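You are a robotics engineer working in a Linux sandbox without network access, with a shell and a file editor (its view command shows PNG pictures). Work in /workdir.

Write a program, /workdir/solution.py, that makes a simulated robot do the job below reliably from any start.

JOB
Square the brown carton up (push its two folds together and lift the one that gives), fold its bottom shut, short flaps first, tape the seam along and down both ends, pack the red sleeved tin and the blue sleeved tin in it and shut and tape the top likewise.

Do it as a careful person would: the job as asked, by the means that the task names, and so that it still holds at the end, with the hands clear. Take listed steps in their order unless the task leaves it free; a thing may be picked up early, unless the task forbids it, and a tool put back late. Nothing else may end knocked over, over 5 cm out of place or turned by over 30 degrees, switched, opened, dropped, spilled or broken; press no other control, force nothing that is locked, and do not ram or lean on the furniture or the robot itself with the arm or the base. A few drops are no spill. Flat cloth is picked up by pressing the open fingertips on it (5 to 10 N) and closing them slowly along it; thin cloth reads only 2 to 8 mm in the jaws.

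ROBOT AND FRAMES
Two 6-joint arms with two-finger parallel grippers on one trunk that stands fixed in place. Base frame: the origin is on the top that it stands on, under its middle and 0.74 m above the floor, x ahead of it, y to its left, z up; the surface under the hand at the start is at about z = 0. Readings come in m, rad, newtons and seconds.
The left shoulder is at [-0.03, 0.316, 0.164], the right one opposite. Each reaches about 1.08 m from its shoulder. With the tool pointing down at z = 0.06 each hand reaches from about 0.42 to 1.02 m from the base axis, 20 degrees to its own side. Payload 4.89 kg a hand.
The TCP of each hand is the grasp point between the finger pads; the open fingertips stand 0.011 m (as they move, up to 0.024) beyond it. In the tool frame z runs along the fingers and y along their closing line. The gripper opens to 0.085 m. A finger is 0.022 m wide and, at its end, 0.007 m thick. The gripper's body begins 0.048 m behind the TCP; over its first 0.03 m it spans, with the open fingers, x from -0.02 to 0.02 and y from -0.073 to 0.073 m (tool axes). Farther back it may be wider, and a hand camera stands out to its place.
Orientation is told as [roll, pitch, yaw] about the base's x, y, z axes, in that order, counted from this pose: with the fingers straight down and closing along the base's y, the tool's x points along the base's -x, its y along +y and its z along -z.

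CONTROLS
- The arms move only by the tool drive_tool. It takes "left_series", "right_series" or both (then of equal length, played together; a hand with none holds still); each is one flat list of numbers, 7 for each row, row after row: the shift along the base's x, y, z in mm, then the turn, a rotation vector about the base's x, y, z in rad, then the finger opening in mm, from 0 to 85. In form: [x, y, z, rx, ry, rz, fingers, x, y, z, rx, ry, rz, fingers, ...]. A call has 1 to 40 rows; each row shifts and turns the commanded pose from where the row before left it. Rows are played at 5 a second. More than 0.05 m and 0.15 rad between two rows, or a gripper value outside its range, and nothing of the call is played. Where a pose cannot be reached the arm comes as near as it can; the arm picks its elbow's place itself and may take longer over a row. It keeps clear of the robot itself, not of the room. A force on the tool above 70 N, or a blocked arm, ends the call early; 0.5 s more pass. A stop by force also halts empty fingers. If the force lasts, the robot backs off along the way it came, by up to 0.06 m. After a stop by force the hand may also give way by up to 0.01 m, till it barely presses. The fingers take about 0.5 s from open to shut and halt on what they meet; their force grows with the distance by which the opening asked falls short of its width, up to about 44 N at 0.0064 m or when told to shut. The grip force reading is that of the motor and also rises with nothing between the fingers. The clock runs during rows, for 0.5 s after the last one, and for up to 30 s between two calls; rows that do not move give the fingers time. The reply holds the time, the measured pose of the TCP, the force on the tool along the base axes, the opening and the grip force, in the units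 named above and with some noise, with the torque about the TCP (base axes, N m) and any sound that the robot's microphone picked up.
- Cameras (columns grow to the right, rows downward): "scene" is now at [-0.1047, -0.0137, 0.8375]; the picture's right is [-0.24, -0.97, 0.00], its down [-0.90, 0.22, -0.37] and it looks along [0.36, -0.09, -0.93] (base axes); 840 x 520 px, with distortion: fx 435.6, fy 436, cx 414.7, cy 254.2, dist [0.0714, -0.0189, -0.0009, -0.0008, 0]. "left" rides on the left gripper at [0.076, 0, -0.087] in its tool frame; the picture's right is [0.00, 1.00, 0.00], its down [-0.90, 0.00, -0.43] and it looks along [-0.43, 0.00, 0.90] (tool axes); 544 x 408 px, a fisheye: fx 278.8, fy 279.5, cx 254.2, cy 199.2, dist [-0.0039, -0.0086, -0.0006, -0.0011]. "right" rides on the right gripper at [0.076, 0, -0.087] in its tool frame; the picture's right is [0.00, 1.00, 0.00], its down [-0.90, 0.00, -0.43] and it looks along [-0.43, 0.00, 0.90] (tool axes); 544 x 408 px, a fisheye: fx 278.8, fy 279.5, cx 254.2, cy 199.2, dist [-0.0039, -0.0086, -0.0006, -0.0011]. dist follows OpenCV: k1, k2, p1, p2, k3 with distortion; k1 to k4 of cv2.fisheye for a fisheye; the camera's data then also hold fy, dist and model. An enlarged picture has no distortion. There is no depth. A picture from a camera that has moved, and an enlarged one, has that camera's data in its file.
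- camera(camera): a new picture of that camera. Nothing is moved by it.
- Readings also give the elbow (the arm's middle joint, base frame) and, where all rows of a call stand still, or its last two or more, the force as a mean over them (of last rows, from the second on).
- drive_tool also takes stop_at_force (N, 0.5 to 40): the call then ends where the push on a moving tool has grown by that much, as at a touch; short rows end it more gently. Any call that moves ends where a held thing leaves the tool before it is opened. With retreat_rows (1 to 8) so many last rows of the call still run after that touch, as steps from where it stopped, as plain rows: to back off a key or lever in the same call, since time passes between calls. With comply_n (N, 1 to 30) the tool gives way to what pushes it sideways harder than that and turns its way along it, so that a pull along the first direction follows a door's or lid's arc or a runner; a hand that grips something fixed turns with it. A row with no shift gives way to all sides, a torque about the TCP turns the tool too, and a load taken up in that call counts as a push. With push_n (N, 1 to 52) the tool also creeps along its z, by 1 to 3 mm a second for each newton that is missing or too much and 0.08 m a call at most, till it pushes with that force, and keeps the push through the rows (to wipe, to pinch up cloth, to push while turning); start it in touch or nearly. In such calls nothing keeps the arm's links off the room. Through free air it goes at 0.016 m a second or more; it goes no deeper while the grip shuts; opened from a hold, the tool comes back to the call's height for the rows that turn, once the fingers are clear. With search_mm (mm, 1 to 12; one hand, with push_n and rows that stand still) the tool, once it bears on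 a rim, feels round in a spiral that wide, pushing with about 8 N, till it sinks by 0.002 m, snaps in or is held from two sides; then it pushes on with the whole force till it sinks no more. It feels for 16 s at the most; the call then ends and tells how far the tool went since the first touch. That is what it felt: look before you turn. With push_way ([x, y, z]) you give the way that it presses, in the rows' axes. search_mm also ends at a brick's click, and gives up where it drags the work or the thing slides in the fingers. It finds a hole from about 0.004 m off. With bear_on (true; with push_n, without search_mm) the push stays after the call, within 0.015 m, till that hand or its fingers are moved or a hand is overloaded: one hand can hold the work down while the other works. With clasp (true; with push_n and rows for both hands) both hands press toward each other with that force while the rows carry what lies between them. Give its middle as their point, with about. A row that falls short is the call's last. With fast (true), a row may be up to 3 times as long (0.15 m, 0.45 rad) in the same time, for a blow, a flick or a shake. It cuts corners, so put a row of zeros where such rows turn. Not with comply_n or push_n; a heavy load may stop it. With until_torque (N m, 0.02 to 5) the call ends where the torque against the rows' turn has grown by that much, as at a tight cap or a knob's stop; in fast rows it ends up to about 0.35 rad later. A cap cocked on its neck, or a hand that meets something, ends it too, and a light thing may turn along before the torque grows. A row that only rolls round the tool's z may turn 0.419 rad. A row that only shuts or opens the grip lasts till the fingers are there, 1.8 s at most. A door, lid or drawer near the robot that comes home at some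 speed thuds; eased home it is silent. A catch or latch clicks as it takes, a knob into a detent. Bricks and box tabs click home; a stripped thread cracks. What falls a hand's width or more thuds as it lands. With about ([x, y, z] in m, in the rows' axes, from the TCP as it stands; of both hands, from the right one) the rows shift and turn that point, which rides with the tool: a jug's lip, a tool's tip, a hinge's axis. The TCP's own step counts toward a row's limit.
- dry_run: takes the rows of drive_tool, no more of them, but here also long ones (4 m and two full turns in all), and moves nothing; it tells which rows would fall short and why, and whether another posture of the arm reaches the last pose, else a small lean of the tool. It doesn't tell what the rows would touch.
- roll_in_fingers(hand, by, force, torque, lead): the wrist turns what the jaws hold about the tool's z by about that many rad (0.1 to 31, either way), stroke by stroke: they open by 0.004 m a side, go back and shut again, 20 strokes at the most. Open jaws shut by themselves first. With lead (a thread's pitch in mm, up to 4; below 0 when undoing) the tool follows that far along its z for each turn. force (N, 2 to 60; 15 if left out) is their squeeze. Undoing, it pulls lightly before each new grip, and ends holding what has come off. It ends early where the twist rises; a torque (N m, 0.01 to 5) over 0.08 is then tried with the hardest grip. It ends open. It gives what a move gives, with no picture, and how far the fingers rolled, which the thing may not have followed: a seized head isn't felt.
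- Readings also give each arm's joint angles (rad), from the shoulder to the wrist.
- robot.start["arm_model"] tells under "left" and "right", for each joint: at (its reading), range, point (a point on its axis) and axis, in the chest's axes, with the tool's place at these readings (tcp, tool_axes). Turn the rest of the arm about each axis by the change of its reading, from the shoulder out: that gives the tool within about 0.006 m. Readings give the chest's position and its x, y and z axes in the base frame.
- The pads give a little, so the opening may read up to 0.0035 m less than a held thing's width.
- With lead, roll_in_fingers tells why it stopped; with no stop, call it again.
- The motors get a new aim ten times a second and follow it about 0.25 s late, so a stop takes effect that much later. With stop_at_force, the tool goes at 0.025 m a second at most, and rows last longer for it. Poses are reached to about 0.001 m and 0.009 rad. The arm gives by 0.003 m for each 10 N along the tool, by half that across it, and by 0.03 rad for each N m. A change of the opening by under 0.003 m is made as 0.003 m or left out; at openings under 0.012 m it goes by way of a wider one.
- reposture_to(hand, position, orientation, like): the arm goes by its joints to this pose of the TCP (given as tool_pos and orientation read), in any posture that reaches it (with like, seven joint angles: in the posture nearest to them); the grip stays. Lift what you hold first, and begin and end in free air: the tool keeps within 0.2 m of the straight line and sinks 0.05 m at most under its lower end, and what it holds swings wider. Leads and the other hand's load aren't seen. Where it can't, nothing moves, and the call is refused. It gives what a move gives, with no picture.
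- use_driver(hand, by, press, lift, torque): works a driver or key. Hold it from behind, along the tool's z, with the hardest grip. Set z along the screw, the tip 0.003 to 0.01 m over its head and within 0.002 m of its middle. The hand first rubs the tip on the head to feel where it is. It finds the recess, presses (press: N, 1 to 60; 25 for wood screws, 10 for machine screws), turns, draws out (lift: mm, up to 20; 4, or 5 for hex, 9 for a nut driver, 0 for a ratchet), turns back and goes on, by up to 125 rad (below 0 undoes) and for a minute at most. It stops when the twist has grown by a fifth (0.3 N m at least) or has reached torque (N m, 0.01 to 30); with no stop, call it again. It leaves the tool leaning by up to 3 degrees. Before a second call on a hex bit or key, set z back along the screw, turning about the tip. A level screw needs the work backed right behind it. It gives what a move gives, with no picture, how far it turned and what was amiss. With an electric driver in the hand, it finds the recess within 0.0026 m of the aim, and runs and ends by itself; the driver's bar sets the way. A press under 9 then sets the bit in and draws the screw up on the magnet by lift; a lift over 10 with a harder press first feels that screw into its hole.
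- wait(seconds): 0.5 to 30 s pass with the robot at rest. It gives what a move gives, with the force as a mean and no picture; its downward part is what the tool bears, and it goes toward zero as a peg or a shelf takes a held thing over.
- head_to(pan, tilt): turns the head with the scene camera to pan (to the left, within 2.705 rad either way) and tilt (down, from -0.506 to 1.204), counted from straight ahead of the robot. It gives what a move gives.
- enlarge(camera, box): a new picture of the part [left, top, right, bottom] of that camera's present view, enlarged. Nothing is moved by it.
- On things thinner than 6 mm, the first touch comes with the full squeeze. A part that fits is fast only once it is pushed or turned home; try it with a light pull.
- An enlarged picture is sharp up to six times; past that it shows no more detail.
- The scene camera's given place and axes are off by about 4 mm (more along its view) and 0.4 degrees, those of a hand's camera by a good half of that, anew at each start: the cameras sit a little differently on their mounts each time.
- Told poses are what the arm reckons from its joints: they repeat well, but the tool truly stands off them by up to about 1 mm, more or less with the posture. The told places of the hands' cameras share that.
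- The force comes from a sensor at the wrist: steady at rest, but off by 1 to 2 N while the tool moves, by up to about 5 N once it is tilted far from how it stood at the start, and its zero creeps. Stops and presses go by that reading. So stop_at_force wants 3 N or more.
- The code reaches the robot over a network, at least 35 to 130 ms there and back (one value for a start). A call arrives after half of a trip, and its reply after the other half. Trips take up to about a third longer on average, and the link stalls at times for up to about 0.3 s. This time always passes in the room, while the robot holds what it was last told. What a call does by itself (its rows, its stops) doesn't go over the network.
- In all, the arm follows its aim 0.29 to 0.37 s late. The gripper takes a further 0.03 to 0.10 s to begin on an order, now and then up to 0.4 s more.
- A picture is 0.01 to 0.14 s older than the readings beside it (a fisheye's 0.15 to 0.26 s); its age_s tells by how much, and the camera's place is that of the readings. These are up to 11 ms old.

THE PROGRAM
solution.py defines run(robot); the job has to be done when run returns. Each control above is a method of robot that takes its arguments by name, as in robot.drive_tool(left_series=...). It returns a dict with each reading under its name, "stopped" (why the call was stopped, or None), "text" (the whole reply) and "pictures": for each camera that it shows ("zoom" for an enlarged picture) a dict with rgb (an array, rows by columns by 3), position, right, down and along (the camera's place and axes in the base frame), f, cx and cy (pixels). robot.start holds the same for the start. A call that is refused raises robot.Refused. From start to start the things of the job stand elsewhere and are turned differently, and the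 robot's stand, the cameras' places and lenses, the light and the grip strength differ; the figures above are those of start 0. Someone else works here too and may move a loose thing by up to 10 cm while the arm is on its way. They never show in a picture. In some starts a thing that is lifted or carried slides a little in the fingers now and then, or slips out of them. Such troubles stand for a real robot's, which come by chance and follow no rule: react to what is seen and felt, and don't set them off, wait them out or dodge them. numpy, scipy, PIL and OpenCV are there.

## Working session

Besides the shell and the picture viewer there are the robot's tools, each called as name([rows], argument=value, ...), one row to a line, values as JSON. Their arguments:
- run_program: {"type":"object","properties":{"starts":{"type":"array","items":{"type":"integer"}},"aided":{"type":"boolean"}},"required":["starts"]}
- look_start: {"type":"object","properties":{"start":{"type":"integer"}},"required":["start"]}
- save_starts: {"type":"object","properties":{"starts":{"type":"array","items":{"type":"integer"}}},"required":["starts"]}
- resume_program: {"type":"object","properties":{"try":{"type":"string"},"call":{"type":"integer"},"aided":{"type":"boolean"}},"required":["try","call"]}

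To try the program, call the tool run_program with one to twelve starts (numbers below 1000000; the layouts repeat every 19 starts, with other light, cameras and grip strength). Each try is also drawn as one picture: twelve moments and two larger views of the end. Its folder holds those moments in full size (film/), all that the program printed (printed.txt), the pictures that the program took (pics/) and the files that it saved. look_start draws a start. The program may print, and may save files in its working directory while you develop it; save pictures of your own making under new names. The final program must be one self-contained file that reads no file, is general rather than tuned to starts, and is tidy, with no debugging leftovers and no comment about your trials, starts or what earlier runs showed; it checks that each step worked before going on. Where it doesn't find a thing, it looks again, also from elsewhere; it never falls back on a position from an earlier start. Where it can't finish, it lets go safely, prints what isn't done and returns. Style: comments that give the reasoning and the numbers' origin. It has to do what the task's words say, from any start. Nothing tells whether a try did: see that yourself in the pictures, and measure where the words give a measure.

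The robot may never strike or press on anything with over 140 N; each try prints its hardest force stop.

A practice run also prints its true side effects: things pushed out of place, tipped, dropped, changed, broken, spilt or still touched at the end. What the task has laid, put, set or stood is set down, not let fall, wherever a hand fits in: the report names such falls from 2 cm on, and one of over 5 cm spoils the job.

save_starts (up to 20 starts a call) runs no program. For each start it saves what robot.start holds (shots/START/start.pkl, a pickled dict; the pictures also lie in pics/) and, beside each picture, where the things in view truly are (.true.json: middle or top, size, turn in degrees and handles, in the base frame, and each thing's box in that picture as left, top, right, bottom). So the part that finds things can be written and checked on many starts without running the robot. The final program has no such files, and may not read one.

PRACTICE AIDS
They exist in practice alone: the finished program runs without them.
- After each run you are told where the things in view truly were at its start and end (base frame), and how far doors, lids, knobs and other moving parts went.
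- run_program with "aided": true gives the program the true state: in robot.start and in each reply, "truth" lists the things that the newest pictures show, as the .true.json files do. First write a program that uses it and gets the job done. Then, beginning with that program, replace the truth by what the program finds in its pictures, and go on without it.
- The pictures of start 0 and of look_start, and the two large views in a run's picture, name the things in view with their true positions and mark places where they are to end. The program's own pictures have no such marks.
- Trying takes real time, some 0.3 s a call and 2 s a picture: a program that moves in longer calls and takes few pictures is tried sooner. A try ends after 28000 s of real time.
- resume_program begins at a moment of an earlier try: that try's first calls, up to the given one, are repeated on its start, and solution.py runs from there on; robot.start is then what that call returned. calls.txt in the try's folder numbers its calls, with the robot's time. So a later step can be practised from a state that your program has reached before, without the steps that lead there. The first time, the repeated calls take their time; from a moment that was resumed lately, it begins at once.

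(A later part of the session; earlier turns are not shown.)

```bash
cd /workdir && python - <<'E'
exec(open('/tmp/ed1.py').read())
sub('a_geo.py','np.linspace(margin, margin / 4, 3000)','np.geomspace(margin, margin / 8, 5000)')
E
echo 0 1 3 4 5 6 7 8 9 10 11 12 13 14 15 16 17 18 | tr ' ' '\n' | OMP_NUM_THREADS=1 timeout 570 xargs -P2 -n1 python /tmp/k2.py 2>&1 | sed 's/np.float64//g; s/ low0.0[0-9]*//g' | cut -c1-260
```

```text
1  OK sim 809 cpu 17 n20   W[0.29,-0.0,45.0] S[0.3,0.14,-100.0,0.06] T[0.29,-0.0,45.0]+1 5s   
     1 ['l n21 top0.25 up0.00', 'l n22 top0.23 up0.11', 'l n23 top0.12 up-0.00', 'l n23 top0.25 up0.11']
3  OK sim 848 cpu 38 n20   W[0.29,-0.0,45.0] S[0.3,-0.02,-83.0,-0.02] T[0.29,-0.0,45.0]+1 17s ['gunway24', 'gunway32']  
     3 ['l n16 top0.16 up0.00', 'l n24 top0.25 up0.13', 'l n17 top0.12 up-0.00', 'l n21 top0.19 up0.13']
0  OK sim 844 cpu 73 n21   W[0.3,-0.02,45.0] S[0.28,-0.06,-83.0,-0.06] T[0.31,-0.04,25.0]+1 13s ['gunway0']  
     0 ['r n22 top0.06', 'l n19 top0.15 up-0.01', 'l n25 top0.24 up0.09', 'l n19 top0.08 up-0.00', 'l n27 top0.21 up0.06', 'r n27 top0.16']
4  OK sim 924 cpu 54 n21   W[0.34,-0.07,45.0] S[0.33,-0.1,-90.0,-0.1] T[0.31,-0.08,5.0]+1 13s ['gunway216', 'gunway160']  
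     4 ['l n18 top0.13 up-0.00', 'l n24 top0.31 up0.06', 'l n18 top0.10 up-0.00', 'l n26 top0.24 up0.09']
5  OK sim 900 cpu 74 n22   W[0.34,-0.07,45.0] S[0.28,-0.08,-83.0,-0.08] T[0.33,-0.08,25.0]+1 10s ['gunway0']  [('tape the bottom', ['tape', 'travel'], (-0.001, 'w3-Ofingers', 'left'))]
     5 ['r n30 top0.33', 'l n34 top0.27 up0.00', 'l n34 top0.33 up0.04', 'l n45 top0.14 up-0.05', 'l n33 top0.23 up-0.09', 'r n24 top0.16']
7  OK sim 852 cpu 28 n21   W[0.34,-0.07,45.0] S[0.33,-0.1,-90.0,-0.1] T[0.33,-0.08,25.0]+1 13s ['gunway24']  
     7 ['l n17 top0.13 up-0.00', 'l n29 top0.36 up-0.18', 'l n17 top0.14 up-0.00', 'l n27 top0.24 up0.07']
6  OK sim 986 cpu 91 n24   W[0.34,-0.12,55.0] S[0.3,-0.11,-86.0,-0.11] T[0.33,-0.12,25.0]+1 21s ['gunway88', 'gunway96', 'gunway0'] {'e the carton': 5} 
     6 ['l n24 top0.27 up-0.00', 'l n37 top0.42 up-0.22', 'r n33 top0.09', 'l n20 top0.12 up0.00', 'l n31 top0.24 up0.07', 'r n32 top0.14']
8  OK sim 844 cpu 27 n21   W[0.34,-0.07,45.0] S[0.33,-0.1,-90.0,-0.1] T[0.33,-0.08,25.0]+1 12s ['gunway24']  
     8 ['l n16 top0.13 up-0.00', 'l n25 top0.27 up0.13', 'l n19 top0.07 up-0.00', 'l n24 top0.20 up0.10']
10  OK sim 831 cpu 28 n20   W[0.29,-0.0,45.0] S[0.3,0.08,-90.0,0.0] T[0.29,-0.0,45.0]+1 10s ['gunway32', 'gunway24']  
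     10 ['l n17 top0.19 up-0.00', 'l n24 top0.25 up0.12', 'l n19 top0.17 up-0.00', 'l n21 top0.20 up0.04']
9  OK sim 819 cpu 31 n20   W[0.29,-0.0,45.0] S[0.3,-0.02,-83.0,-0.02] T[0.29,-0.0,45.0]+1 16s ['gunway24', 'gunway32']  
     9 ['l n23 top0.38 up0.00', 'l n24 top0.24 up0.13', 'l n18 top0.06 up-0.00', 'l n23 top0.18 up0.13']
12  OK sim 838 cpu 32 n20   W[0.29,-0.0,45.0] S[0.3,-0.02,-83.0,-0.02] T[0.29,-0.0,45.0]+1 15s ['gunway32', 'gunway24']  
     12 ['l n16 top0.13 up0.00', 'l n24 top0.25 up0.13', 'l n18 top0.14 up-0.00', 'l n21 top0.19 up0.13']
11  OK sim 858 cpu 60 n21   W[0.34,-0.07,45.0] S[0.33,-0.1,-90.0,-0.1] T[0.33,-0.08,25.0]+1 12s ['gunway0']  
     11 ['r n30 top0.07', 'l n17 top0.13 up-0.00', 'l n23 top0.26 up0.02', 'l n18 top0.07 up-0.00', 'l n24 top0.29 up0.02', 'r n30 top0.07']
13  OK sim 904 cpu 83 n23   W[0.3,-0.02,45.0] S[0.23,-0.04,-76.0,-0.08] T[0.26,-0.08,25.0]+1 13s ['gunway0', 'gunway32', 'gunway40']  
     13 ['r n24 top0.07', 'l n17 top0.13 up-0.00', 'l n33 top0.27 up0.05', 'r n33 top0.21', 'l n25 top0.17 up-0.00', 'l n27 top0.30 up0.02']
14  OK sim 901 cpu 82 n23   W[0.3,-0.02,45.0] S[0.26,-0.02,-83.0,-0.06] T[0.23,-0.08,25.0]+1 14s ['gunway0', 'gunway16', 'gunway24']  
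     14 ['r n30 top0.28', 'l n19 top0.13 up-0.00', 'l n34 top0.29 up0.01', 'r n33 top0.21', 'l n24 top0.15 up-0.00', 'l n26 top0.24 up0.05']
15  OK sim 843 cpu 39 n20   W[0.29,-0.0,45.0] S[0.3,-0.02,-83.0,-0.02] T[0.29,-0.0,45.0]+1 18s ['gunway32', 'gunway24']  
     15 ['l n16 top0.13 up0.00', 'l n24 top0.25 up0.13', 'l n17 top0.12 up-0.00', 'l n21 top0.19 up0.13']
16  OK sim 832 cpu 32 n20   W[0.29,-0.0,45.0] S[0.3,-0.02,-83.0,-0.02] T[0.29,-0.0,45.0]+1 16s ['gunway24']  
     16 ['l n16 top0.15 up0.00', 'l n24 top0.25 up0.13', 'l n18 top0.16 up-0.00', 'l n22 top0.20 up0.13']
17  OK sim 842 cpu 31 n20   W[0.29,-0.0,45.0] S[0.3,-0.02,-83.0,-0.02] T[0.29,-0.0,45.0]+1 13s ['gunway24', 'gunway32']  
     17 ['l n16 top0.13 up0.00', 'l n24 top0.25 up0.13', 'l n18 top0.14 up-0.00', 'l n21 top0.19 up0.13']
18  OK sim 891 cpu 62 n22   W[0.29,-0.0,45.0] S[0.23,-0.04,-76.0,-0.08] T[0.28,-0.04,25.0]+1 12s ['gunway0']  
     18 ['r n22 top0.06', 'l n18 top0.13 up0.00', 'l n27 top0.26 up0.11', 'l n22 top0.15 up-0.00', 'l n26 top0.22 up0.11', 'r n28 top0.17']
```

```bash
cd /workdir && rm -rf /tmp/src_076 && cp -r src /tmp/src_076 && python dev/build.py dev && rm -rf runs/05* runs/06* && df -h /workdir | tail -1
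```

```text
/dev/vda        252G  9.0G   73G  12% /
```

run_program(starts=[177,196,157,176,166,165,171,170,156,163,153,155], aided=true)

```text
start 177: the program ran to its end; ended at 1150 s after 366 calls; force stops 1, the hardest at 74 N; side effects: none; picture: runs/076_start177/film.png
truly, at the start (base frame, m): brown carton middle [0.086, -0.244, 0.002], turned -7.0 degrees; red sleeved tin middle [0.2, -0.065, 0.021], turned 18.0 degrees; brown carton inside top [0.081, -0.289, 0.079], turned -7.0 degrees; blue sleeved tin middle [0.432, -0.045, 0.021], turned 35.0 degrees; round pie tin middle [0.565, -0.045, 0.023], turned -90.0 degrees; round pie tin middle [0.57, 0.08, 0.023], turned -90.0 degrees; leaflet middle [0.54, -0.413, 0.133], turned -88.0 degrees; end handle middle [0.375, 0.057, 0.009], turned -90.0 degrees; round pie tin middle [0.57, -0.75, 0.023], turned -90.0 degrees; red tape gun middle [0.193, -0.611, 0.029], turned 26.0 degrees; end handle middle [0.375, 0.132, 0.009], turned -90.0 degrees; thumb nut middle [0.274, 0.045, 0.018], turned -90.0 degrees; tack pin middle [0.274, 0.1, 0.025], turned -90.0 degrees; tack pin middle [0.274, 0.145, 0.025], turned -90.0 degrees; thumb nut middle [0.231, 0.045, 0.018], turned -90.0 degrees
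truly, at the end (base frame, m): brown carton middle [0.312, -0.093, 0.104], turned -50.0 degrees; red sleeved tin middle [-0.04, 0.218, 0.021], turned -45.0 degrees; brown carton inside top [0.328, -0.18, 0.104], turned -50.0 degrees; blue sleeved tin middle [0.055, 0.134, 0.021], turned 45.0 degrees; brown carton left wall middle [0.362, -0.151, 0.205], turned to 90.0 degrees (shut 90.0, open 0.0); brown carton left bottom flap middle [0.325, -0.183, 0.167], turned to 87.0 degrees (shut 90.0, open 0.0); brown carton back bottom flap middle [0.337, -0.236, 0.104], turned to 50.5 degrees (shut 90.0, open 0.0); brown carton left top flap middle [0.426, -0.096, 0.205], turned to 0.3 degrees (shut 90.0, open 0.0)
truly, parts that move: brown carton right top flap turns from 90 (shut) to 0 (open) degrees: -0 at the start, -0 to 1.3 on the way, 1.3 at the end; brown carton back top flap turns from 90 (shut) to 0 (open) degrees: 0 at the start, 0 to 1.9 on the way, 1 at the end; brown carton left top flap turns from 90 (shut) to 0 (open) degrees: 0 at the start, 0 to 0.3 on the way, 0.3 at the end; brown carton front top flap turns from 90 (shut) to 0 (open) degrees: 0 at the start, 0 to 1.2 on the way, 0.6 at the end; brown carton back wall turns from 90 (shut) to 0 (open) degrees: 178 at the start, 45 to 178 on the way, 90 at the end; brown carton right wall turns from 90 (shut) to 0 (open) degrees: 2 at the start, 2 to 135 on the way, 90 at the end; brown carton left wall turns from 90 (shut) to 0 (open) degrees: 2 at the start, 2 to 135 on the way, 90 at the end; brown carton back bottom flap turns from 90 (shut) to 0 (open) degrees: 0 at the start, -5.9 to 90.3 on the way, 50.5 at the end
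Letting go and looking again: a move was stopped (stopped in row 26 (left hand): the force on the tool passed its limit at 74 N (the readings are from after the stop); the commanded pose is now the measured one).
Letting go and looking again: the fingers missed the flap.
Letting go and looking again: the fingers missed the flap.
Letting go and looking again: the fingers missed the flap.
Letting go and looking again: the fingers missed the flap.
Letting go and looking again: the fingers missed the flap.
Letting go and looking again: the fingers missed the flap.
Letting go and looking again: the right arm has no room to work on the box.
Letting go and looking again: the right arm has no room to work on the box.
Letting go and looking again: the right arm has no room to work on the box.
Letting go and looking again: the right arm has no room to work on the box.
Letting go and looking again: the right arm has no room to work on the box.
GAVE UP in 6 tape the bottom : it did not work in 6 tries [('accomplish', 2381)]
steps 4@76 5@108 6@138 real 1734

start 196: the program ran to its end; ended at 1621 s after 525 calls; force stops 0; side effects: none; picture: runs/076_start196/film.png
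truly, at the start (base frame, m): brown carton middle [0.086, -0.244, 0.002], turned -7.0 degrees; red sleeved tin middle [0.2, -0.065, 0.021], turned 18.0 degrees; brown carton inside top [0.081, -0.289, 0.079], turned -7.0 degrees; blue sleeved tin middle [0.432, -0.045, 0.021], turned 35.0 degrees; leaflet middle [0.54, -0.412, 0.133], turned -88.0 degrees; round pie tin middle [0.565, -0.045, 0.023], turned -90.0 degrees; end handle middle [0.375, 0.057, 0.009], turned -90.0 degrees; round pie tin middle [0.57, 0.08, 0.023], turned -90.0 degrees; thumb nut middle [0.274, 0.045, 0.018], turned -90.0 degrees; end handle middle [0.375, 0.132, 0.009], turned -90.0 degrees; tack pin middle [0.274, 0.1, 0.025], turned -90.0 degrees; brown carton right bottom flap middle [0.25, -0.349, 0.004], turned to -0.0 degrees (shut 90.0, open 0.0); brown carton back bottom flap middle [0.225, -0.35, 0.011], turned to 0.0 degrees (shut 90.0, open 0.0); brown carton right top flap middle [0.27, -0.18, 0.004], turned to -0.0 degrees (shut 90.0, open 0.0); thumb nut middle [0.231, 0.045, 0.018], turned -90.0 degrees; tack pin middle [0.274, 0.145, 0.025], turned -90.0 degrees
truly, at the end (base frame, m): brown carton middle [0.275, -0.072, 0.052], turned 56.0 degrees
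truly, parts that move: brown carton right bottom flap turns from 90 (shut) to 0 (open) degrees: -0 at the start, -1.3 to 118.6 on the way, 89.7 at the end; brown carton back bottom flap turns from 90 (shut) to 0 (open) degrees: 0 at the start, -5.9 to 90.3 on the way, 90 at the end; brown carton right top flap turns from 90 (shut) to 0 (open) degrees: -0 at the start, -0 to 115.4 on the way, 90 at the end; brown carton back top flap turns from 90 (shut) to 0 (open) degrees: 0 at the start, -5.6 to 90.3 on the way, 90.3 at the end; brown carton left top flap turns from 90 (shut) to 0 (open) degrees: 0 at the start, 0 to 116.3 on the way, 90 at the end; brown carton front top flap turns from 90 (shut) to 0 (open) degrees: 0 at the start, -5 to 90.3 on the way, 90.3 at the end; brown carton back wall turns from 90 (shut) to 0 (open) degrees: 178 at the start, 45.2 to 178 on the way, 91.2 at the end; brown carton left wall turns from 90 (shut) to 0 (open) degrees: 2 at the start, 2 to 134.8 on the way, 88.8 at the end
Letting go and looking again: the left arm fell short.
Letting go and looking again: a move was stopped (stopped in row 5 (left hand): the force on the tool changed by as much as was asked; the commanded pose now lies on the row's line, as far along as the tool got).
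done
steps 11@394 12@426 13@510 real 2210

start 157: the program ran to its end; ended at 1186 s after 426 calls; force stops 0; side effects: none; picture: runs/076_start157/film.png
truly, at the start (base frame, m): brown carton middle [0.309, -0.267, 0.002], turned -92.0 degrees; red sleeved tin middle [0.299, -0.048, 0.021], turned 4.0 degrees; brown carton inside top [0.265, -0.265, 0.079], turned -92.0 degrees; blue sleeved tin middle [0.429, 0.0, 0.021], turned -70.0 degrees; round pie tin middle [0.615, 0.005, 0.023], turned -90.0 degrees; end handle middle [0.425, 0.107, 0.009], turned -90.0 degrees; round pie tin middle [0.62, -0.7, 0.023], turned -90.0 degrees; thumb nut middle [0.324, 0.095, 0.018], turned -90.0 degrees; tack pin middle [0.324, 0.15, 0.025], turned -90.0 degrees; round pie tin middle [0.62, 0.13, 0.023], turned -90.0 degrees; end handle middle [0.425, 0.182, 0.009], turned -90.0 degrees; thumb nut middle [0.281, 0.095, 0.018], turned -90.0 degrees; leaflet middle [0.532, -0.359, 0.133], turned -91.0 degrees; tack pin middle [0.281, 0.15, 0.025], turned -90.0 degrees; tack pin middle [0.324, 0.195, 0.025], turned -90.0 degrees; brown carton right top flap middle [0.387, -0.445, 0.004], turned to -0.0 degrees (shut 90.0, open 0.0)
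truly, at the end (base frame, m): brown carton middle [0.286, -0.021, 0.052], turned 42.0 degrees; brown carton inside top [0.337, -0.078, 0.008], turned 42.0 degrees
truly, parts that move: brown carton right top flap turns from 90 (shut) to 0 (open) degrees: -0 at the start, -0 to 115.4 on the way, 90 at the end; brown carton left wall turns from 90 (shut) to 0 (open) degrees: 2 at the start, 2 to 135 on the way, 88.8 at the end; brown carton left bottom flap turns from 90 (shut) to 0 (open) degrees: 0 at the start, 0 to 117.3 on the way, 89.7 at the end; brown carton left top flap turns from 90 (shut) to 0 (open) degrees: 0 at the start, 0 to 114.8 on the way, 90 at the end; brown carton front bottom flap turns from 90 (shut) to 0 (open) degrees: 0 at the start, -0.2 to 90.3 on the way, 90 at the end; brown carton front top flap turns from 90 (shut) to 0 (open) degrees: 0 at the start, -0.4 to 90.3 on the way, 90.3 at the end; brown carton back wall turns from 90 (shut) to 0 (open) degrees: 178 at the start, 45 to 178 on the way, 91.2 at the end; brown carton right wall turns from 90 (shut) to 0 (open) degrees: 2 at the start, 2 to 135 on the way, 88.8 at the end
done
steps 11@311 12@344 13@411 real 1729

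start 176: the program ran to its end; ended at 1250 s after 467 calls; force stops 0; side effects: none; picture: runs/076_start176/film.png
truly, at the start (base frame, m): brown carton middle [0.309, -0.267, 0.002], turned -92.0 degrees; red sleeved tin middle [0.299, -0.048, 0.021], turned 4.0 degrees; brown carton inside top [0.265, -0.265, 0.079], turned -92.0 degrees; blue sleeved tin middle [0.429, 0.0, 0.021], turned -70.0 degrees; leaflet middle [0.532, -0.359, 0.133], turned -91.0 degrees; thumb nut middle [0.324, 0.095, 0.018], turned -90.0 degrees; thumb nut middle [0.281, 0.095, 0.018], turned -90.0 degrees; brown carton back top flap middle [0.392, -0.42, 0.011], turned to 0.0 degrees (shut 90.0, open 0.0); end handle middle [0.425, 0.107, 0.009], turned -90.0 degrees; tack pin middle [0.324, 0.15, 0.025], turned -90.0 degrees; thumb nut middle [0.238, 0.095, 0.018], turned -90.0 degrees; tack pin middle [0.281, 0.15, 0.025], turned -90.0 degrees; brown carton left top flap middle [0.395, -0.245, 0.008], turned to 0.0 degrees (shut 90.0, open 0.0); brown carton left wall middle [0.31, -0.242, 0.008], turned to 2.0 degrees (shut 90.0, open 0.0); brown carton back wall middle [0.303, -0.417, 0.011], turned to 178.0 degrees (shut 90.0, open 0.0); tack pin middle [0.238, 0.15, 0.025], turned -90.0 degrees
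truly, at the end (base frame, m): brown carton middle [0.286, -0.024, 0.052], turned 42.0 degrees; brown carton inside top [0.337, -0.081, 0.008], turned 42.0 degrees
truly, parts that move: brown carton back top flap turns from 90 (shut) to 0 (open) degrees: 0 at the start, -5.4 to 90.3 on the way, 90.3 at the end; brown carton left top flap turns from 90 (shut) to 0 (open) degrees: 0 at the start, 0 to 115.1 on the way, 90 at the end; brown carton left wall turns from 90 (shut) to 0 (open) degrees: 2 at the start, 2 to 135 on the way, 89.3 at the end; brown carton back wall turns from 90 (shut) to 0 (open) degrees: 178 at the start, 45 to 178 on the way, 90.7 at the end; brown carton left bottom flap turns from 90 (shut) to 0 (open) degrees: 0 at the start, 0 to 118 on the way, 89.7 at the end; brown carton front bottom flap turns from 90 (shut) to 0 (open) degrees: 0 at the start, -0.2 to 90.3 on the way, 90 at the end; brown carton front top flap turns from 90 (shut) to 0 (open) degrees: 0 at the start, -6.2 to 90.3 on the way, 90.3 at the end; brown carton back bottom flap turns from 90 (shut) to 0 (open) degrees: 0 at the start, 0 to 90.3 on the way, 90 at the end
Letting go and looking again: the blue tin is not where it was.
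Letting go and looking again: the red tin is not where it was.
Letting go and looking again: the red tin is not where it was.
Letting go and looking again: the blue tin is not where it was.
done
steps 11@355 12@386 13@452 real 1770

start 166: the program ran to its end; ended at 1316 s after 465 calls; force stops 0; side effects: none; picture: runs/076_start166/film.png
truly, at the start (base frame, m): brown carton middle [0.166, -0.209, 0.002], turned -86.0 degrees; red sleeved tin middle [0.147, 0.007, 0.021], turned -118.0 degrees; brown carton inside top [0.122, -0.213, 0.079], turned -86.0 degrees; blue sleeved tin middle [0.435, 0.021, 0.021], turned 115.0 degrees; leaflet middle [0.519, -0.265, 0.133], turned -87.0 degrees; round pie tin middle [0.565, 0.055, 0.023], turned -90.0 degrees; red tape gun middle [0.216, -0.574, 0.029], turned -10.0 degrees; end handle middle [0.375, 0.157, 0.009], turned -90.0 degrees; brown carton left top flap middle [0.249, -0.178, 0.008], turned to 0.0 degrees (shut 90.0, open 0.0); round pie tin middle [0.57, 0.18, 0.023], turned -90.0 degrees; brown carton front top flap middle [0.255, -0.203, 0.002], turned to 0.0 degrees (shut 90.0, open 0.0); thumb nut middle [0.274, 0.145, 0.018], turned -90.0 degrees; round pie tin middle [0.57, -0.65, 0.023], turned -90.0 degrees; thumb nut middle [0.231, 0.145, 0.018], turned -90.0 degrees; tack pin middle [0.274, 0.2, 0.025], turned -90.0 degrees; end handle middle [0.375, 0.232, 0.009], turned -90.0 degrees
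truly, at the end (base frame, m): brown carton middle [0.252, 0.039, 0.052], turned 43.0 degrees
truly, parts that move: brown carton left top flap turns from 90 (shut) to 0 (open) degrees: 0 at the start, 0 to 114.9 on the way, 90 at the end; brown carton front top flap turns from 90 (shut) to 0 (open) degrees: 0 at the start, -1 to 90.3 on the way, 90.3 at the end; brown carton left wall turns from 90 (shut) to 0 (open) degrees: 2 at the start, 2 to 135 on the way, 89.2 at the end; brown carton left bottom flap turns from 90 (shut) to 0 (open) degrees: 0 at the start, 0 to 118.7 on the way, 89.7 at the end; brown carton front bottom flap turns from 90 (shut) to 0 (open) degrees: 0 at the start, -0.2 to 90.3 on the way, 90 at the end; brown carton back wall turns from 90 (shut) to 0 (open) degrees: 178 at the start, 45 to 178 on the way, 90.8 at the end; brown carton right wall turns from 90 (shut) to 0 (open) degrees: 2 at the start, 2 to 135 on the way, 89.2 at the end; brown carton back bottom flap turns from 90 (shut) to 0 (open) degrees: 0 at the start, 0 to 90.3 on the way, 90 at the end
Letting go and looking again: a move was stopped (stopped in row 4 (left hand): the held thing left the tool; the commanded pose is now the measured one).
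Letting go and looking again: a move was stopped (stopped in row 6 (left hand): the held thing left the tool; the commanded pose is now the measured one).
done
steps 11@340 12@374 13@452 real 1866

start 165: the program ran to its end; ended at 1350 s after 486 calls; force stops 0; side effects: none; picture: runs/076_start165/film.png
truly, at the start (base frame, m): brown carton middle [0.281, -0.216, 0.002], turned -113.0 degrees; red sleeved tin middle [0.181, 0.02, 0.021], turned -172.0 degrees; brown carton inside top [0.24, -0.199, 0.079], turned -113.0 degrees; blue sleeved tin middle [0.428, 0.068, 0.021], turned 66.0 degrees; round pie tin middle [0.565, 0.055, 0.023], turned -90.0 degrees; leaflet middle [0.522, -0.263, 0.133], turned -98.0 degrees; end handle middle [0.375, 0.157, 0.009], turned -90.0 degrees; round pie tin middle [0.57, 0.18, 0.023], turned -90.0 degrees; round pie tin middle [0.57, -0.65, 0.023], turned -90.0 degrees; thumb nut middle [0.274, 0.145, 0.018], turned -90.0 degrees; end handle middle [0.375, 0.232, 0.009], turned -90.0 degrees; brown carton left top flap middle [0.369, -0.226, 0.008], turned to 0.0 degrees (shut 90.0, open 0.0); tack pin middle [0.274, 0.2, 0.025], turned -90.0 degrees; brown carton left wall middle [0.291, -0.193, 0.008], turned to 2.0 degrees (shut 90.0, open 0.0); thumb nut middle [0.231, 0.145, 0.018], turned -90.0 degrees; brown carton back top flap middle [0.305, -0.389, 0.011], turned to 0.0 degrees (shut 90.0, open 0.0)
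truly, at the end (base frame, m): brown carton middle [0.249, 0.035, 0.052], turned 45.0 degrees
truly, parts that move: brown carton left top flap turns from 90 (shut) to 0 (open) degrees: 0 at the start, 0 to 115.7 on the way, 90 at the end; brown carton left wall turns from 90 (shut) to 0 (open) degrees: 2 at the start, 2 to 135 on the way, 88.9 at the end; brown carton back top flap turns from 90 (shut) to 0 (open) degrees: 0 at the start, 0 to 90.3 on the way, 90.3 at the end; brown carton left bottom flap turns from 90 (shut) to 0 (open) degrees: 0 at the start, 0 to 116.6 on the way, 89.7 at the end; brown carton front bottom flap turns from 90 (shut) to 0 (open) degrees: 0 at the start, -0.1 to 90.3 on the way, 90 at the end; brown carton front top flap turns from 90 (shut) to 0 (open) degrees: 0 at the start, -0.5 to 90.3 on the way, 90.3 at the end; brown carton back wall turns from 90 (shut) to 0 (open) degrees: 178 at the start, 45 to 178 on the way, 91.1 at the end; brown carton back bottom flap turns from 90 (shut) to 0 (open) degrees: 0 at the start, 0 to 90.3 on the way, 90 at the end
Letting go and looking again: the blue tin is not where it was.
done
steps 11@357 12@390 13@473 real 1956

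start 171: the program ran to its end; ended at 1263 s after 453 calls; force stops 0; side effects: none; picture: runs/076_start171/film.png
truly, at the start (base frame, m): brown carton middle [0.188, -0.232, 0.002], turned -116.0 degrees; red sleeved tin middle [0.139, 0.017, 0.021], turned -73.0 degrees; brown carton inside top [0.148, -0.212, 0.079], turned -116.0 degrees; blue sleeved tin middle [0.326, 0.025, 0.021], turned -56.0 degrees; round pie tin middle [0.565, 0.055, 0.023], turned -90.0 degrees; round pie tin middle [0.57, -0.65, 0.023], turned -90.0 degrees; leaflet middle [0.551, -0.326, 0.133], turned -90.0 degrees; end handle middle [0.375, 0.157, 0.009], turned -90.0 degrees; red tape gun middle [0.21, -0.597, 0.029], turned -13.0 degrees; round pie tin middle [0.57, 0.18, 0.023], turned -90.0 degrees; thumb nut middle [0.274, 0.145, 0.018], turned -90.0 degrees; end handle middle [0.375, 0.232, 0.009], turned -90.0 degrees; tack pin middle [0.274, 0.2, 0.025], turned -90.0 degrees; thumb nut middle [0.231, 0.145, 0.018], turned -90.0 degrees; brown carton left top flap middle [0.276, -0.247, 0.008], turned to 0.0 degrees (shut 90.0, open 0.0); brown carton back top flap middle [0.202, -0.405, 0.011], turned to 0.0 degrees (shut 90.0, open 0.0)
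truly, at the end (base frame, m): brown carton middle [0.259, 0.041, 0.052], turned 43.0 degrees
truly, parts that move: brown carton left top flap turns from 90 (shut) to 0 (open) degrees: 0 at the start, 0 to 114.9 on the way, 90 at the end; brown carton back top flap turns from 90 (shut) to 0 (open) degrees: 0 at the start, -5.4 to 90.3 on the way, 90.3 at the end; brown carton left bottom flap turns from 90 (shut) to 0 (open) degrees: 0 at the start, 0 to 118.9 on the way, 89.7 at the end; brown carton front bottom flap turns from 90 (shut) to 0 (open) degrees: 0 at the start, -0.2 to 90.3 on the way, 90 at the end; brown carton left wall turns from 90 (shut) to 0 (open) degrees: 2 at the start, 2 to 135 on the way, 89 at the end; brown carton back wall turns from 90 (shut) to 0 (open) degrees: 178 at the start, 45 to 178 on the way, 91 at the end; brown carton front top flap turns from 90 (shut) to 0 (open) degrees: 0 at the start, -5.2 to 90.3 on the way, 90.3 at the end; brown carton back bottom flap turns from 90 (shut) to 0 (open) degrees: 0 at the start, -0.2 to 90.3 on the way, 90 at the end
Letting go and looking again: the gun has slid in the fingers.
done
steps 11@339 12@371 13@438 real 1815

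start 170: the program ran to its end; ended at 1207 s after 422 calls; force stops 0; side effects: none; picture: runs/076_start170/film.png
truly, at the start (base frame, m): brown carton middle [0.204, -0.159, 0.002], turned -62.0 degrees; red sleeved tin middle [0.142, 0.051, 0.021], turned -167.0 degrees; brown carton inside top [0.164, -0.18, 0.079], turned -62.0 degrees; blue sleeved tin middle [0.454, -0.025, 0.021], turned -129.0 degrees; leaflet middle [0.525, -0.321, 0.133], turned -92.0 degrees; round pie tin middle [0.615, 0.105, 0.023], turned -90.0 degrees; round pie tin middle [0.62, -0.6, 0.023], turned -90.0 degrees; brown carton left top flap middle [0.267, -0.097, 0.008], turned to 0.0 degrees (shut 90.0, open 0.0); end handle middle [0.425, 0.207, 0.009], turned -90.0 degrees; brown carton front top flap middle [0.282, -0.117, 0.002], turned to 0.0 degrees (shut 90.0, open 0.0); red tape gun middle [0.249, -0.548, 0.029], turned 2.0 degrees; thumb nut middle [0.324, 0.195, 0.018], turned -90.0 degrees; brown carton back top flap middle [0.352, -0.25, 0.011], turned to -0.0 degrees (shut 90.0, open 0.0); thumb nut middle [0.281, 0.195, 0.018], turned -90.0 degrees; round pie tin middle [0.62, 0.23, 0.023], turned -90.0 degrees; tack pin middle [0.324, 0.25, 0.025], turned -90.0 degrees
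truly, at the end (base frame, m): brown carton middle [0.248, 0.056, 0.052], turned 46.0 degrees
truly, parts that move: brown carton left top flap turns from 90 (shut) to 0 (open) degrees: 0 at the start, 0 to 115.3 on the way, 90 at the end; brown carton front top flap turns from 90 (shut) to 0 (open) degrees: 0 at the start, -0.2 to 90.3 on the way, 90.3 at the end; brown carton back top flap turns from 90 (shut) to 0 (open) degrees: -0 at the start, -1.1 to 90.3 on the way, 90.3 at the end; brown carton right top flap turns from 90 (shut) to 0 (open) degrees: -0 at the start, -0 to 116.1 on the way, 90 at the end; brown carton left wall turns from 90 (shut) to 0 (open) degrees: 2 at the start, 2 to 134.7 on the way, 89.4 at the end; brown carton left bottom flap turns from 90 (shut) to 0 (open) degrees: 0 at the start, 0 to 119.1 on the way, 89.7 at the end; brown carton front bottom flap turns from 90 (shut) to 0 (open) degrees: 0 at the start, 0 to 90.3 on the way, 90 at the end; brown carton back wall turns from 90 (shut) to 0 (open) degrees: 178 at the start, 45.3 to 178 on the way, 90.6 at the end
done
steps 11@309 12@341 13@407 real 1798

start 156: the program ran to its end; ended at 1190 s after 441 calls; force stops 0; side effects: none; picture: runs/076_start156/film.png
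truly, at the start (base frame, m): brown carton middle [0.212, -0.233, 0.002], turned -58.0 degrees; red sleeved tin middle [0.155, -0.039, 0.021], turned 139.0 degrees; brown carton inside top [0.174, -0.257, 0.079], turned -58.0 degrees; blue sleeved tin middle [0.411, -0.003, 0.021], turned -76.0 degrees; round pie tin middle [0.615, 0.005, 0.023], turned -90.0 degrees; round pie tin middle [0.62, 0.13, 0.023], turned -90.0 degrees; red tape gun middle [0.258, -0.601, 0.029], turned 30.0 degrees; leaflet middle [0.572, -0.31, 0.133], turned -89.0 degrees; end handle middle [0.425, 0.107, 0.009], turned -90.0 degrees; round pie tin middle [0.62, -0.7, 0.023], turned -90.0 degrees; brown carton right top flap middle [0.376, -0.338, 0.004], turned to -0.0 degrees (shut 90.0, open 0.0); brown carton right wall middle [0.303, -0.383, 0.004], turned to 2.0 degrees (shut 90.0, open 0.0); brown carton back top flap middle [0.366, -0.314, 0.011], turned to 0.0 degrees (shut 90.0, open 0.0); brown carton back wall middle [0.29, -0.361, 0.011], turned to 178.0 degrees (shut 90.0, open 0.0); thumb nut middle [0.324, 0.095, 0.018], turned -90.0 degrees; end handle middle [0.425, 0.182, 0.009], turned -90.0 degrees
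truly, at the end (base frame, m): brown carton middle [0.292, -0.028, 0.052], turned 43.0 degrees
truly, parts that move: brown carton right top flap turns from 90 (shut) to 0 (open) degrees: -0 at the start, -0 to 114.5 on the way, 90 at the end; brown carton right wall turns from 90 (shut) to 0 (open) degrees: 2 at the start, 2 to 134.8 on the way, 89.3 at the end; brown carton back top flap turns from 90 (shut) to 0 (open) degrees: 0 at the start, -0.1 to 90.3 on the way, 90.3 at the end; brown carton back wall turns from 90 (shut) to 0 (open) degrees: 178 at the start, 45.2 to 178 on the way, 90.7 at the end; brown carton left top flap turns from 90 (shut) to 0 (open) degrees: 0 at the start, 0 to 115.4 on the way, 90 at the end; brown carton front top flap turns from 90 (shut) to 0 (open) degrees: 0 at the start, -0.1 to 90.3 on the way, 90.3 at the end; brown carton left wall turns from 90 (shut) to 0 (open) degrees: 2 at the start, 2 to 134.8 on the way, 89.3 at the end; brown carton left bottom flap turns from 90 (shut) to 0 (open) degrees: 0 at the start, 0 to 116.3 on the way, 89.7 at the end
Letting go and looking again: the blue tin is not where it was.
Letting go and looking again: a move was stopped (stopped in row 20 (right hand): the held thing left the tool; the commanded pose is now the measured one).
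done
steps 11@331 12@363 13@428 real 1747

start 163: the program ran to its end; ended at 1138 s after 404 calls; force stops 0; side effects: none; picture: runs/076_start163/film.png
truly, at the start (base frame, m): brown carton middle [0.248, -0.287, 0.002], turned -74.0 degrees; red sleeved tin middle [0.227, -0.093, 0.021], turned 29.0 degrees; brown carton inside top [0.205, -0.299, 0.079], turned -74.0 degrees; blue sleeved tin middle [0.403, -0.094, 0.021], turned 72.0 degrees; brown carton back top flap middle [0.374, -0.407, 0.011], turned to 0.0 degrees (shut 90.0, open 0.0); brown carton back wall middle [0.288, -0.431, 0.011], turned to 178.0 degrees (shut 90.0, open 0.0); round pie tin middle [0.615, 0.005, 0.023], turned -90.0 degrees; leaflet middle [0.59, -0.362, 0.133], turned -90.0 degrees; end handle middle [0.425, 0.107, 0.009], turned -90.0 degrees; red tape gun middle [0.206, -0.613, 0.029], turned -4.0 degrees; thumb nut middle [0.324, 0.095, 0.018], turned -90.0 degrees; brown carton back bottom flap middle [0.203, -0.455, 0.011], turned to 0.0 degrees (shut 90.0, open 0.0); tack pin middle [0.324, 0.15, 0.025], turned -90.0 degrees; thumb nut middle [0.281, 0.095, 0.018], turned -90.0 degrees; brown carton left top flap middle [0.323, -0.24, 0.008], turned to 0.0 degrees (shut 90.0, open 0.0); round pie tin middle [0.62, 0.13, 0.023], turned -90.0 degrees
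truly, at the end (base frame, m): brown carton middle [0.287, -0.017, 0.052], turned 42.0 degrees; brown carton inside top [0.339, -0.073, 0.008], turned 42.0 degrees
truly, parts that move: brown carton back top flap turns from 90 (shut) to 0 (open) degrees: 0 at the start, 0 to 90.3 on the way, 90.3 at the end; brown carton back wall turns from 90 (shut) to 0 (open) degrees: 178 at the start, 45 to 178 on the way, 90.3 at the end; brown carton back bottom flap turns from 90 (shut) to 0 (open) degrees: 0 at the start, 0 to 90.3 on the way, 90 at the end; brown carton left top flap turns from 90 (shut) to 0 (open) degrees: 0 at the start, 0 to 115.8 on the way, 90 at the end; brown carton front top flap turns from 90 (shut) to 0 (open) degrees: 0 at the start, 0 to 90.3 on the way, 90.3 at the end; brown carton left wall turns from 90 (shut) to 0 (open) degrees: 2 at the start, 2 to 135 on the way, 89.7 at the end; brown carton left bottom flap turns from 90 (shut) to 0 (open) degrees: 0 at the start, 0 to 116.6 on the way, 89.7 at the end; brown carton front bottom flap turns from 90 (shut) to 0 (open) degrees: 0 at the start, -2.8 to 90.3 on the way, 90 at the end
done
steps 11@294 12@325 13@389 real 1662

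start 153: the program ran to its end; ended at 1097 s after 395 calls; force stops 0; side effects: none; picture: runs/076_start153/film.png
truly, at the start (base frame, m): brown carton middle [0.305, 0.1, 0.002], turned -83.0 degrees; red sleeved tin middle [0.218, 0.287, 0.021], turned -137.0 degrees; brown carton inside top [0.261, 0.094, 0.079], turned -83.0 degrees; blue sleeved tin middle [0.439, 0.297, 0.021], turned -126.0 degrees; leaflet middle [0.578, -0.007, 0.133], turned -95.0 degrees; brown carton back top flap middle [0.411, -0.038, 0.011], turned to 0.0 degrees (shut 90.0, open 0.0); brown carton front top flap middle [0.393, 0.111, 0.002], turned to 0.0 degrees (shut 90.0, open 0.0); brown carton left top flap middle [0.386, 0.135, 0.008], turned to 0.0 degrees (shut 90.0, open 0.0); brown carton back wall middle [0.323, -0.049, 0.011], turned to 178.0 degrees (shut 90.0, open 0.0); brown carton left wall middle [0.302, 0.125, 0.008], turned to 2.0 degrees (shut 90.0, open 0.0); flat strap middle [0.418, 0.75, 0.015], turned -90.0 degrees; brown carton left bottom flap middle [0.218, 0.114, 0.008], turned to 0.0 degrees (shut 90.0, open 0.0); brown carton back bottom flap middle [0.235, -0.06, 0.011], turned to 0.0 degrees (shut 90.0, open 0.0); brown carton front bottom flap middle [0.217, 0.089, 0.002], turned to 0.0 degrees (shut 90.0, open 0.0); flat strap middle [0.466, 0.75, 0.015], turned -90.0 degrees; round pie tin middle [0.615, 0.305, 0.023], turned -90.0 degrees
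truly, at the end (base frame, m): brown carton middle [0.243, 0.05, 0.052], turned 42.0 degrees
truly, parts that move: brown carton back top flap turns from 90 (shut) to 0 (open) degrees: 0 at the start, -5.3 to 90.3 on the way, 90.2 at the end; brown carton front top flap turns from 90 (shut) to 0 (open) degrees: 0 at the start, -5.7 to 90.3 on the way, 90.3 at the end; brown carton left top flap turns from 90 (shut) to 0 (open) degrees: 0 at the start, 0 to 115.3 on the way, 90 at the end; brown carton back wall turns from 90 (shut) to 0 (open) degrees: 178 at the start, 45.1 to 178 on the way, 90.5 at the end; brown carton left wall turns from 90 (shut) to 0 (open) degrees: 2 at the start, 2 to 134.9 on the way, 89.5 at the end; brown carton left bottom flap turns from 90 (shut) to 0 (open) degrees: 0 at the start, 0 to 117.8 on the way, 89.7 at the end; brown carton back bottom flap turns from 90 (shut) to 0 (open) degrees: 0 at the start, 0 to 90.3 on the way, 90 at the end; brown carton front bottom flap turns from 90 (shut) to 0 (open) degrees: 0 at the start, 0 to 90.3 on the way, 90 at the end
done
steps 11@283 12@314 13@382 real 1499

start 155: the program ran to its end; ended at 1122 s after 395 calls; force stops 0; side effects: none; picture: runs/076_start155/film.png
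truly, at the start (base frame, m): brown carton middle [0.202, -0.074, 0.002], turned -111.0 degrees; red sleeved tin middle [0.172, 0.115, 0.021], turned 73.0 degrees; brown carton inside top [0.16, -0.058, 0.079], turned -111.0 degrees; blue sleeved tin middle [0.394, 0.057, 0.021], turned -152.0 degrees; leaflet middle [0.596, -0.189, 0.133], turned -88.0 degrees; round pie tin middle [0.62, 0.28, 0.023], turned -90.0 degrees; round pie tin middle [0.615, 0.155, 0.023], turned -90.0 degrees; end handle middle [0.425, 0.257, 0.009], turned -90.0 degrees; end handle middle [0.425, 0.332, 0.009], turned -90.0 degrees; tack pin middle [0.324, 0.3, 0.025], turned -90.0 degrees; thumb nut middle [0.324, 0.245, 0.018], turned -90.0 degrees; tack pin middle [0.324, 0.345, 0.025], turned -90.0 degrees; round pie tin middle [0.62, -0.55, 0.023], turned -90.0 degrees; tack pin middle [0.281, 0.3, 0.025], turned -90.0 degrees; thumb nut middle [0.281, 0.245, 0.018], turned -90.0 degrees; leaflet middle [0.597, 0.6, 0.133], turned -90.0 degrees
truly, at the end (base frame, m): brown carton middle [0.239, 0.05, 0.052], turned 42.0 degrees
truly, parts that move: brown carton left top flap turns from 90 (shut) to 0 (open) degrees: 0 at the start, 0 to 115.4 on the way, 90 at the end; brown carton front top flap turns from 90 (shut) to 0 (open) degrees: 0 at the start, -0.1 to 90.3 on the way, 90.3 at the end; brown carton left wall turns from 90 (shut) to 0 (open) degrees: 2 at the start, 2 to 135 on the way, 89.1 at the end; brown carton left bottom flap turns from 90 (shut) to 0 (open) degrees: 0 at the start, 0 to 115.9 on the way, 89.7 at the end; brown carton front bottom flap turns from 90 (shut) to 0 (open) degrees: 0 at the start, -0.2 to 90.3 on the way, 90 at the end;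 brown carton back wall turns from 90 (shut) to 0 (open) degrees: 178 at the start, 45 to 178 on the way, 90.9 at the end; brown carton back top flap turns from 90 (shut) to 0 (open) degrees: 0 at the start, 0 to 90.3 on the way, 90.3 at the end; brown carton back bottom flap turns from 90 (shut) to 0 (open) degrees: 0 at the start, 0 to 90.3 on the way, 90 at the end
done
steps 11@282 12@315 13@381 real 1730
```

```bash
cd /workdir; r=076_start177; grep -E '^(STEP|  )' runs/$r/log.txt | grep -vE 'roller|  find (gun|red|blue|carton)|rooms|find_box' | sed -n '/STEP 6/,$p' | cut -c1-230 | head -12; grep -B12 -A6 'passed its limit' runs/$r/log.txt | cut -c1-210 | head -32; echo; r=076_start196; grep -B4 'TROUBLE.*\(fell short\|was stopped\)' runs/$r/log.txt | cut -c1-300; grep -h 'GUN IN HAND' runs/076*/log.txt | awk '{print $NF}' | tr '\n' ' '
```

```text
STEP 6 tape the bottom real 859
  BOX (325 -120 -125.3) up-1 [66, 66, 54, 51] a90 err(-2 -3 -0.3) bb=52 bw=91 fb=51 rb=88 rw=89
  !!TROUBLE ('a move was stopped (stopped in row 26 (left hand): the force on the tool passed its limit at 74 N (the readings are from after the stop); the commanded pose is now the measured one)',) tape:2250 pick:1928 _begin:2488
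  BOX (371 -136 -122.5) up-1 [-6, 66, 9, 21] a90 err(59 31 25.5) bb=51 bw=90 lb=87 lt=0 lw=90
  !!TROUBLE ('the fingers missed the flap',) steer:2090 pinch:2102
  BOX (372 -138 -121.1) up-1 [-3, 69, 9, 21] a90 err(60 31 26.9) bb=50 bw=90 lb=87 lt=0 lw=90
  !!TROUBLE ('the fingers missed the flap',) steer:2090 pinch:2102
  BOX (369 -135 -120.2) up-1 [-3, 72, 6, 21] a90 err(57 34 28.8) bb=50 bw=90 lb=87 lt=0 lw=90
  !!TROUBLE ('the fingers missed the flap',) steer:2090 pinch:2102
  BOX (375 -138 -121.4) up-1 [-3, 72, 3, 24] a90 err(63 31 27.6) bb=50 bw=90 lb=87 lt=0 lw=90
  !!TROUBLE ('the fingers missed the flap',) steer:2090 pinch:2102
  BOX (374 -139 -121.1) up-1 [-3, 72, 0, 24] a90 err(62 30 27.9) bb=50 bw=90 lb=87 lt=0 lw=90
148 fetch_gun:2015/move_gun:1994 t=510 |r p[260,-474,32] F[-1.3,-0.4,-0.6] M[-0.32,-0.15,-0.02] w21.8
149 fetch_gun:2015/move_gun:1994 t=518 |r p[257,-445,32] F[-2.5,0.5,0.0] M[-0.31,-0.33,-0.05] w21.8
150 fetch_gun:2015/move_gun:1994 t=527 |r p[279,-382,32] F[-1.2,0.0,-0.6] M[-0.29,-0.36,0.02] w21.8
151 fetch_gun:2015/move_gun:1994 t=536 |r p[240,-285,32] F[1.0,1.0,0.7] M[-0.33,-0.39,0.16] w21.8
152 open:1950/grip:537 t=538 |r p[240,-284,32] F[-0.2,1.7,0.3] M[-0.24,-0.09,0.15] w49.5
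153 move_gun:1995/leave:1956 t=540 |r p[240,-284,112] F[-0.2,1.6,0.0] M[-0.2,-0.06,0.12] w49.5
154 clear_view:1167/fold_back:620 t=544 |r p[290,-385,502] F[-0.7,0.4,-1.0] M[-0.05,-0.12,-0.03] w49.5
155 look:1181/glance:1177 t=544 camera scene
  find_box (324 -119 -125.4) up-1 [66, 66, 54, 51] a90 err(-3 -1 -0.4) 0.66
156 box:1286/close_up:1204 t=544 enlarge scene
  BOX (325 -120 -125.3) up-1 [66, 66, 54, 51] a90 err(-2 -3 -0.3) bb=52 bw=91 fb=51 rb=88 rw=89
  rooms [9]
157 begin:607/travel:601 t=552 |l p[238,-290,168] F[1.1,1.1,2.8] M[-0.3,-0.06,0.22] w50.3 STOP stopped in row 26 (left hand): the force on the tool passed its limit at 74 N (the reading
  !!TROUBLE ('a move was stopped (stopped in row 26 (left hand): the force on the tool passed its limit at 74 N (the readings are from after the stop); the commanded pose is now the measured one)',) tape:2250 p
158 open:1950/grip:537 t=554 |l p[238,-290,168] F[0.6,0.9,0.8] M[-0.19,0.0,0.17] w66.7
159 open:1950/grip:537 t=556 |r p[290,-385,502] F[-0.6,-0.1,-1.0] M[0.0,-0.1,0.02] w65.5
160 notice_move:1891/glance:1177 t=556 camera scene
  find_box (355 -135 -117.0) up-1 [66, 66, 54, 51] a90 err(18 19 34.0) 0.49
161 let_go:1915/withdraw:567 t=559 |l p[238,-290,168] F[0.4,1.1,0.8] M[-0.21,-0.03,0.17] w66.7 |r p[290,-385,502] F[-0.8,0.1,-1.0] M[-0.04,-0.13,0.02] w65.5
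162 clear_view:1167/fold_back:620 t=565 |l p[290,385,502] F[1.1,-0.5,1.2] M[-0.04,0.26,0.1] w66.7

12 pick:1936/grip:537 t=47 |l p[429,-38,33] F[-0.4,0.2,1.9] M[-0.01,-0.01,0.0] w56.7
13 move_tin:1984/lift:1945 t=49 |l p[428,-38,82] F[0.1,0.2,-2.0] M[-0.04,-0.01,-0.02] w56.7
14 put:1961/travel:601 t=54 |l p[63,122,82] F[0.2,-0.2,-0.5] M[0.07,0.01,-0.01] w56.7
15 put:1962/lower:554 t=57 |l p[62,123,33] F[0.2,-0.2,1.0] M[0.02,0.01,0.01] w56.7 STOP stopped in row 11 (left hand): the force on the tool changed by as much as was asked; the 
  !!TROUBLE ("a move was stopped (stopped in row 11 (left hand): the force on the tool changed by as much as was asked; the commanded pose now lies on the row's line, as far along as the tool got)",) park_tins:1972 move_tin:1985 put:1962 lower:554 drive:533
--
215 tape:2313 t=668 |l p[474,92,298] F[-0.6,1.3,-7.1] M[-0.18,-0.29,0.02] w21.9
216 tape:2314 t=669 |r p[292,-182,270] F[-0.4,-0.3,-2.1] M[0.2,-0.18,-0.03] w64.0
217 travel:596/fold_back:620 t=672 |r p[290,-385,503] F[-0.9,0.8,0.2] M[-0.09,-0.07,0.01] w64.0
218 put:1961/travel:601 t=680 |l p[242,-276,82] F[15.7,-3.9,-3.4] M[-0.16,-0.03,0.23] w21.9 REACH s far as the arm can: row 29 (row 29: joint 3 at its end (1 is at the shoulder); short by 0.009 m and 0.0 rad)
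  !!TROUBLE ('the left arm fell short',) tape:2316 put:1961 travel:601 drive:527
--
  find_box (336 -110 -118.9) up-1 [69, 66, 90, 90] a89 err(-2 6 5.1) 0.51
221 let_go:1915/withdraw:567 t=688 |l p[242,-276,82] F[14.8,-2.9,-3.6] M[-0.2,-0.08,0.15] w21.9 |r p[290,-385,503] F[-0.7,0.6,0.5] M[-0.02,-0.03,0.01] w79.9
222 put:1961/travel:601 t=690 |l p[242,-268,84] F[11.1,-3.7,-6.4] M[-0.13,-0.54,0.12] w21.9
223 put:1962/lower:554 t=691 |l p[241,-267,76] F[1.9,-0.5,-4.3] M[-0.32,-0.79,-0.21] w21.9 STOP stopped in row 5 (left hand): the force on the tool changed by as much as was asked; the c
  !!TROUBLE ("a move was stopped (stopped in row 5 (left hand): the force on the tool changed by as much as was asked; the commanded pose now lies on the row's line, as far along as the tool got)",) let_go:1920 put:1962 lower:554 drive:533
0.1 -0.5 0.5 1.3 1.3 -0.9 -1.3 3.8 3.5 3.7 -1.0 0.1 0.9 0.3 3.0 3.2 10.4 2.0 1.1 1.9 0.7 2.8 3.1 9.4 1.8 3.4 7.2 6.8 
```

```bash
cd /workdir && ls runs/076_start177/film; python dev/pics.py 076_start177 2 800 155:250,60,650,320 160:250,60,650,320 163:250,60,650,320 f05; cat > /tmp/q14.py <<'E'
import sys; sys.path.insert(0,'/workdir/dev')
from see import *
j=job_at('076_start177',6,156); c=j.cell; arm=j.left
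L=[l for l,D in logged('076_start177') if l['call']==160][0]
j.set_place('gun',np.array(L['places']['gun'])); j.set_box(box_of(L['box'])); print(mm(j.places['gun']),mm(j.box.ground()))
goal=S.reaching(j.places['gun'],S.TAPING_GRIP)[0]
P=c.way_to(arm,arm.solve(goal)[0],0.05); print(len(P))
for k in range(18,len(P)): print(k+1,np.round(P[k][:3,3]*1000),arm.solve(P[k])[0].round(2),why(c,arm,P[k],0.05))
print(L['q'])
E
OMP_NUM_THREADS=1 python /tmp/q14.py
```

```text
00_0s.png
01_92s.png
02_219s.png
03_350s.png
04_565s.png
05_619s.png
06_696s.png
07_794s.png
08_905s.png
09_999s.png
10_1120s.png
11_1150s.png
(186 -264 140.0) (325 -120 54.7)
27
19 [ 348. -219.  266.] [0.91 0.81 0.58 0.95 1.45 0.25] {'own': 33, 'arms': ('w2', 'links', 84, 50)}
20 [ 326. -240.  239.] [0.95 0.88 0.53 0.92 1.42 0.26] {'own': 27, 'box': ('fingers', 19), 'arms': ('w2', 'links', 61, 40)}
21 [ 301. -259.  212.] [0.98 0.95 0.47 0.89 1.39 0.27] {'own': 22, 'box': ('fingers', 10), 'arms': ('w2', 'links', 43, 22)}
22 [ 275. -276.  184.] [1.02 1.02 0.42 0.86 1.37 0.28] {'own': 17, 'box': ('fingers', 13), 'arms': ('w2', 'links', 39, 19)}
23 [ 247. -291.  155.] [1.05 1.09 0.36 0.83 1.34 0.29] {'own': 13, 'box': ('links', 12), 'arms': ('w2', 'fingers', 46, 26)}
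24 [ 247. -291.  155.] [1.05 1.09 0.36 0.83 1.34 0.29] {'own': 13, 'box': ('links', 12), 'arms': ('w2', 'fingers', 46, 26)}
25 [ 238. -284.  118.] [1.06 1.15 0.36 0.79 1.33 0.27] {'own': 13, 'box': ('links', 9), 'arms': ('w2', 'fingers', 79, 50)}
26 [ 236. -282.  112.] [1.06 1.16 0.36 0.79 1.33 0.26] {'own': 13, 'box': ('links', 9), 'arms': ('w2', 'fingers', 86, 50)}
27 [ 236. -282.  112.] [1.06 1.16 0.36 0.79 1.33 0.26] {'own': 13, 'box': ('links', 9), 'arms': ('w2', 'fingers', 86, 50)}
[[1.072, 1.124, 0.267, 0.754, 1.365, 0.335], [0.106, -0.794, 1.897, 1.59, 2.107, 0.009]]
```

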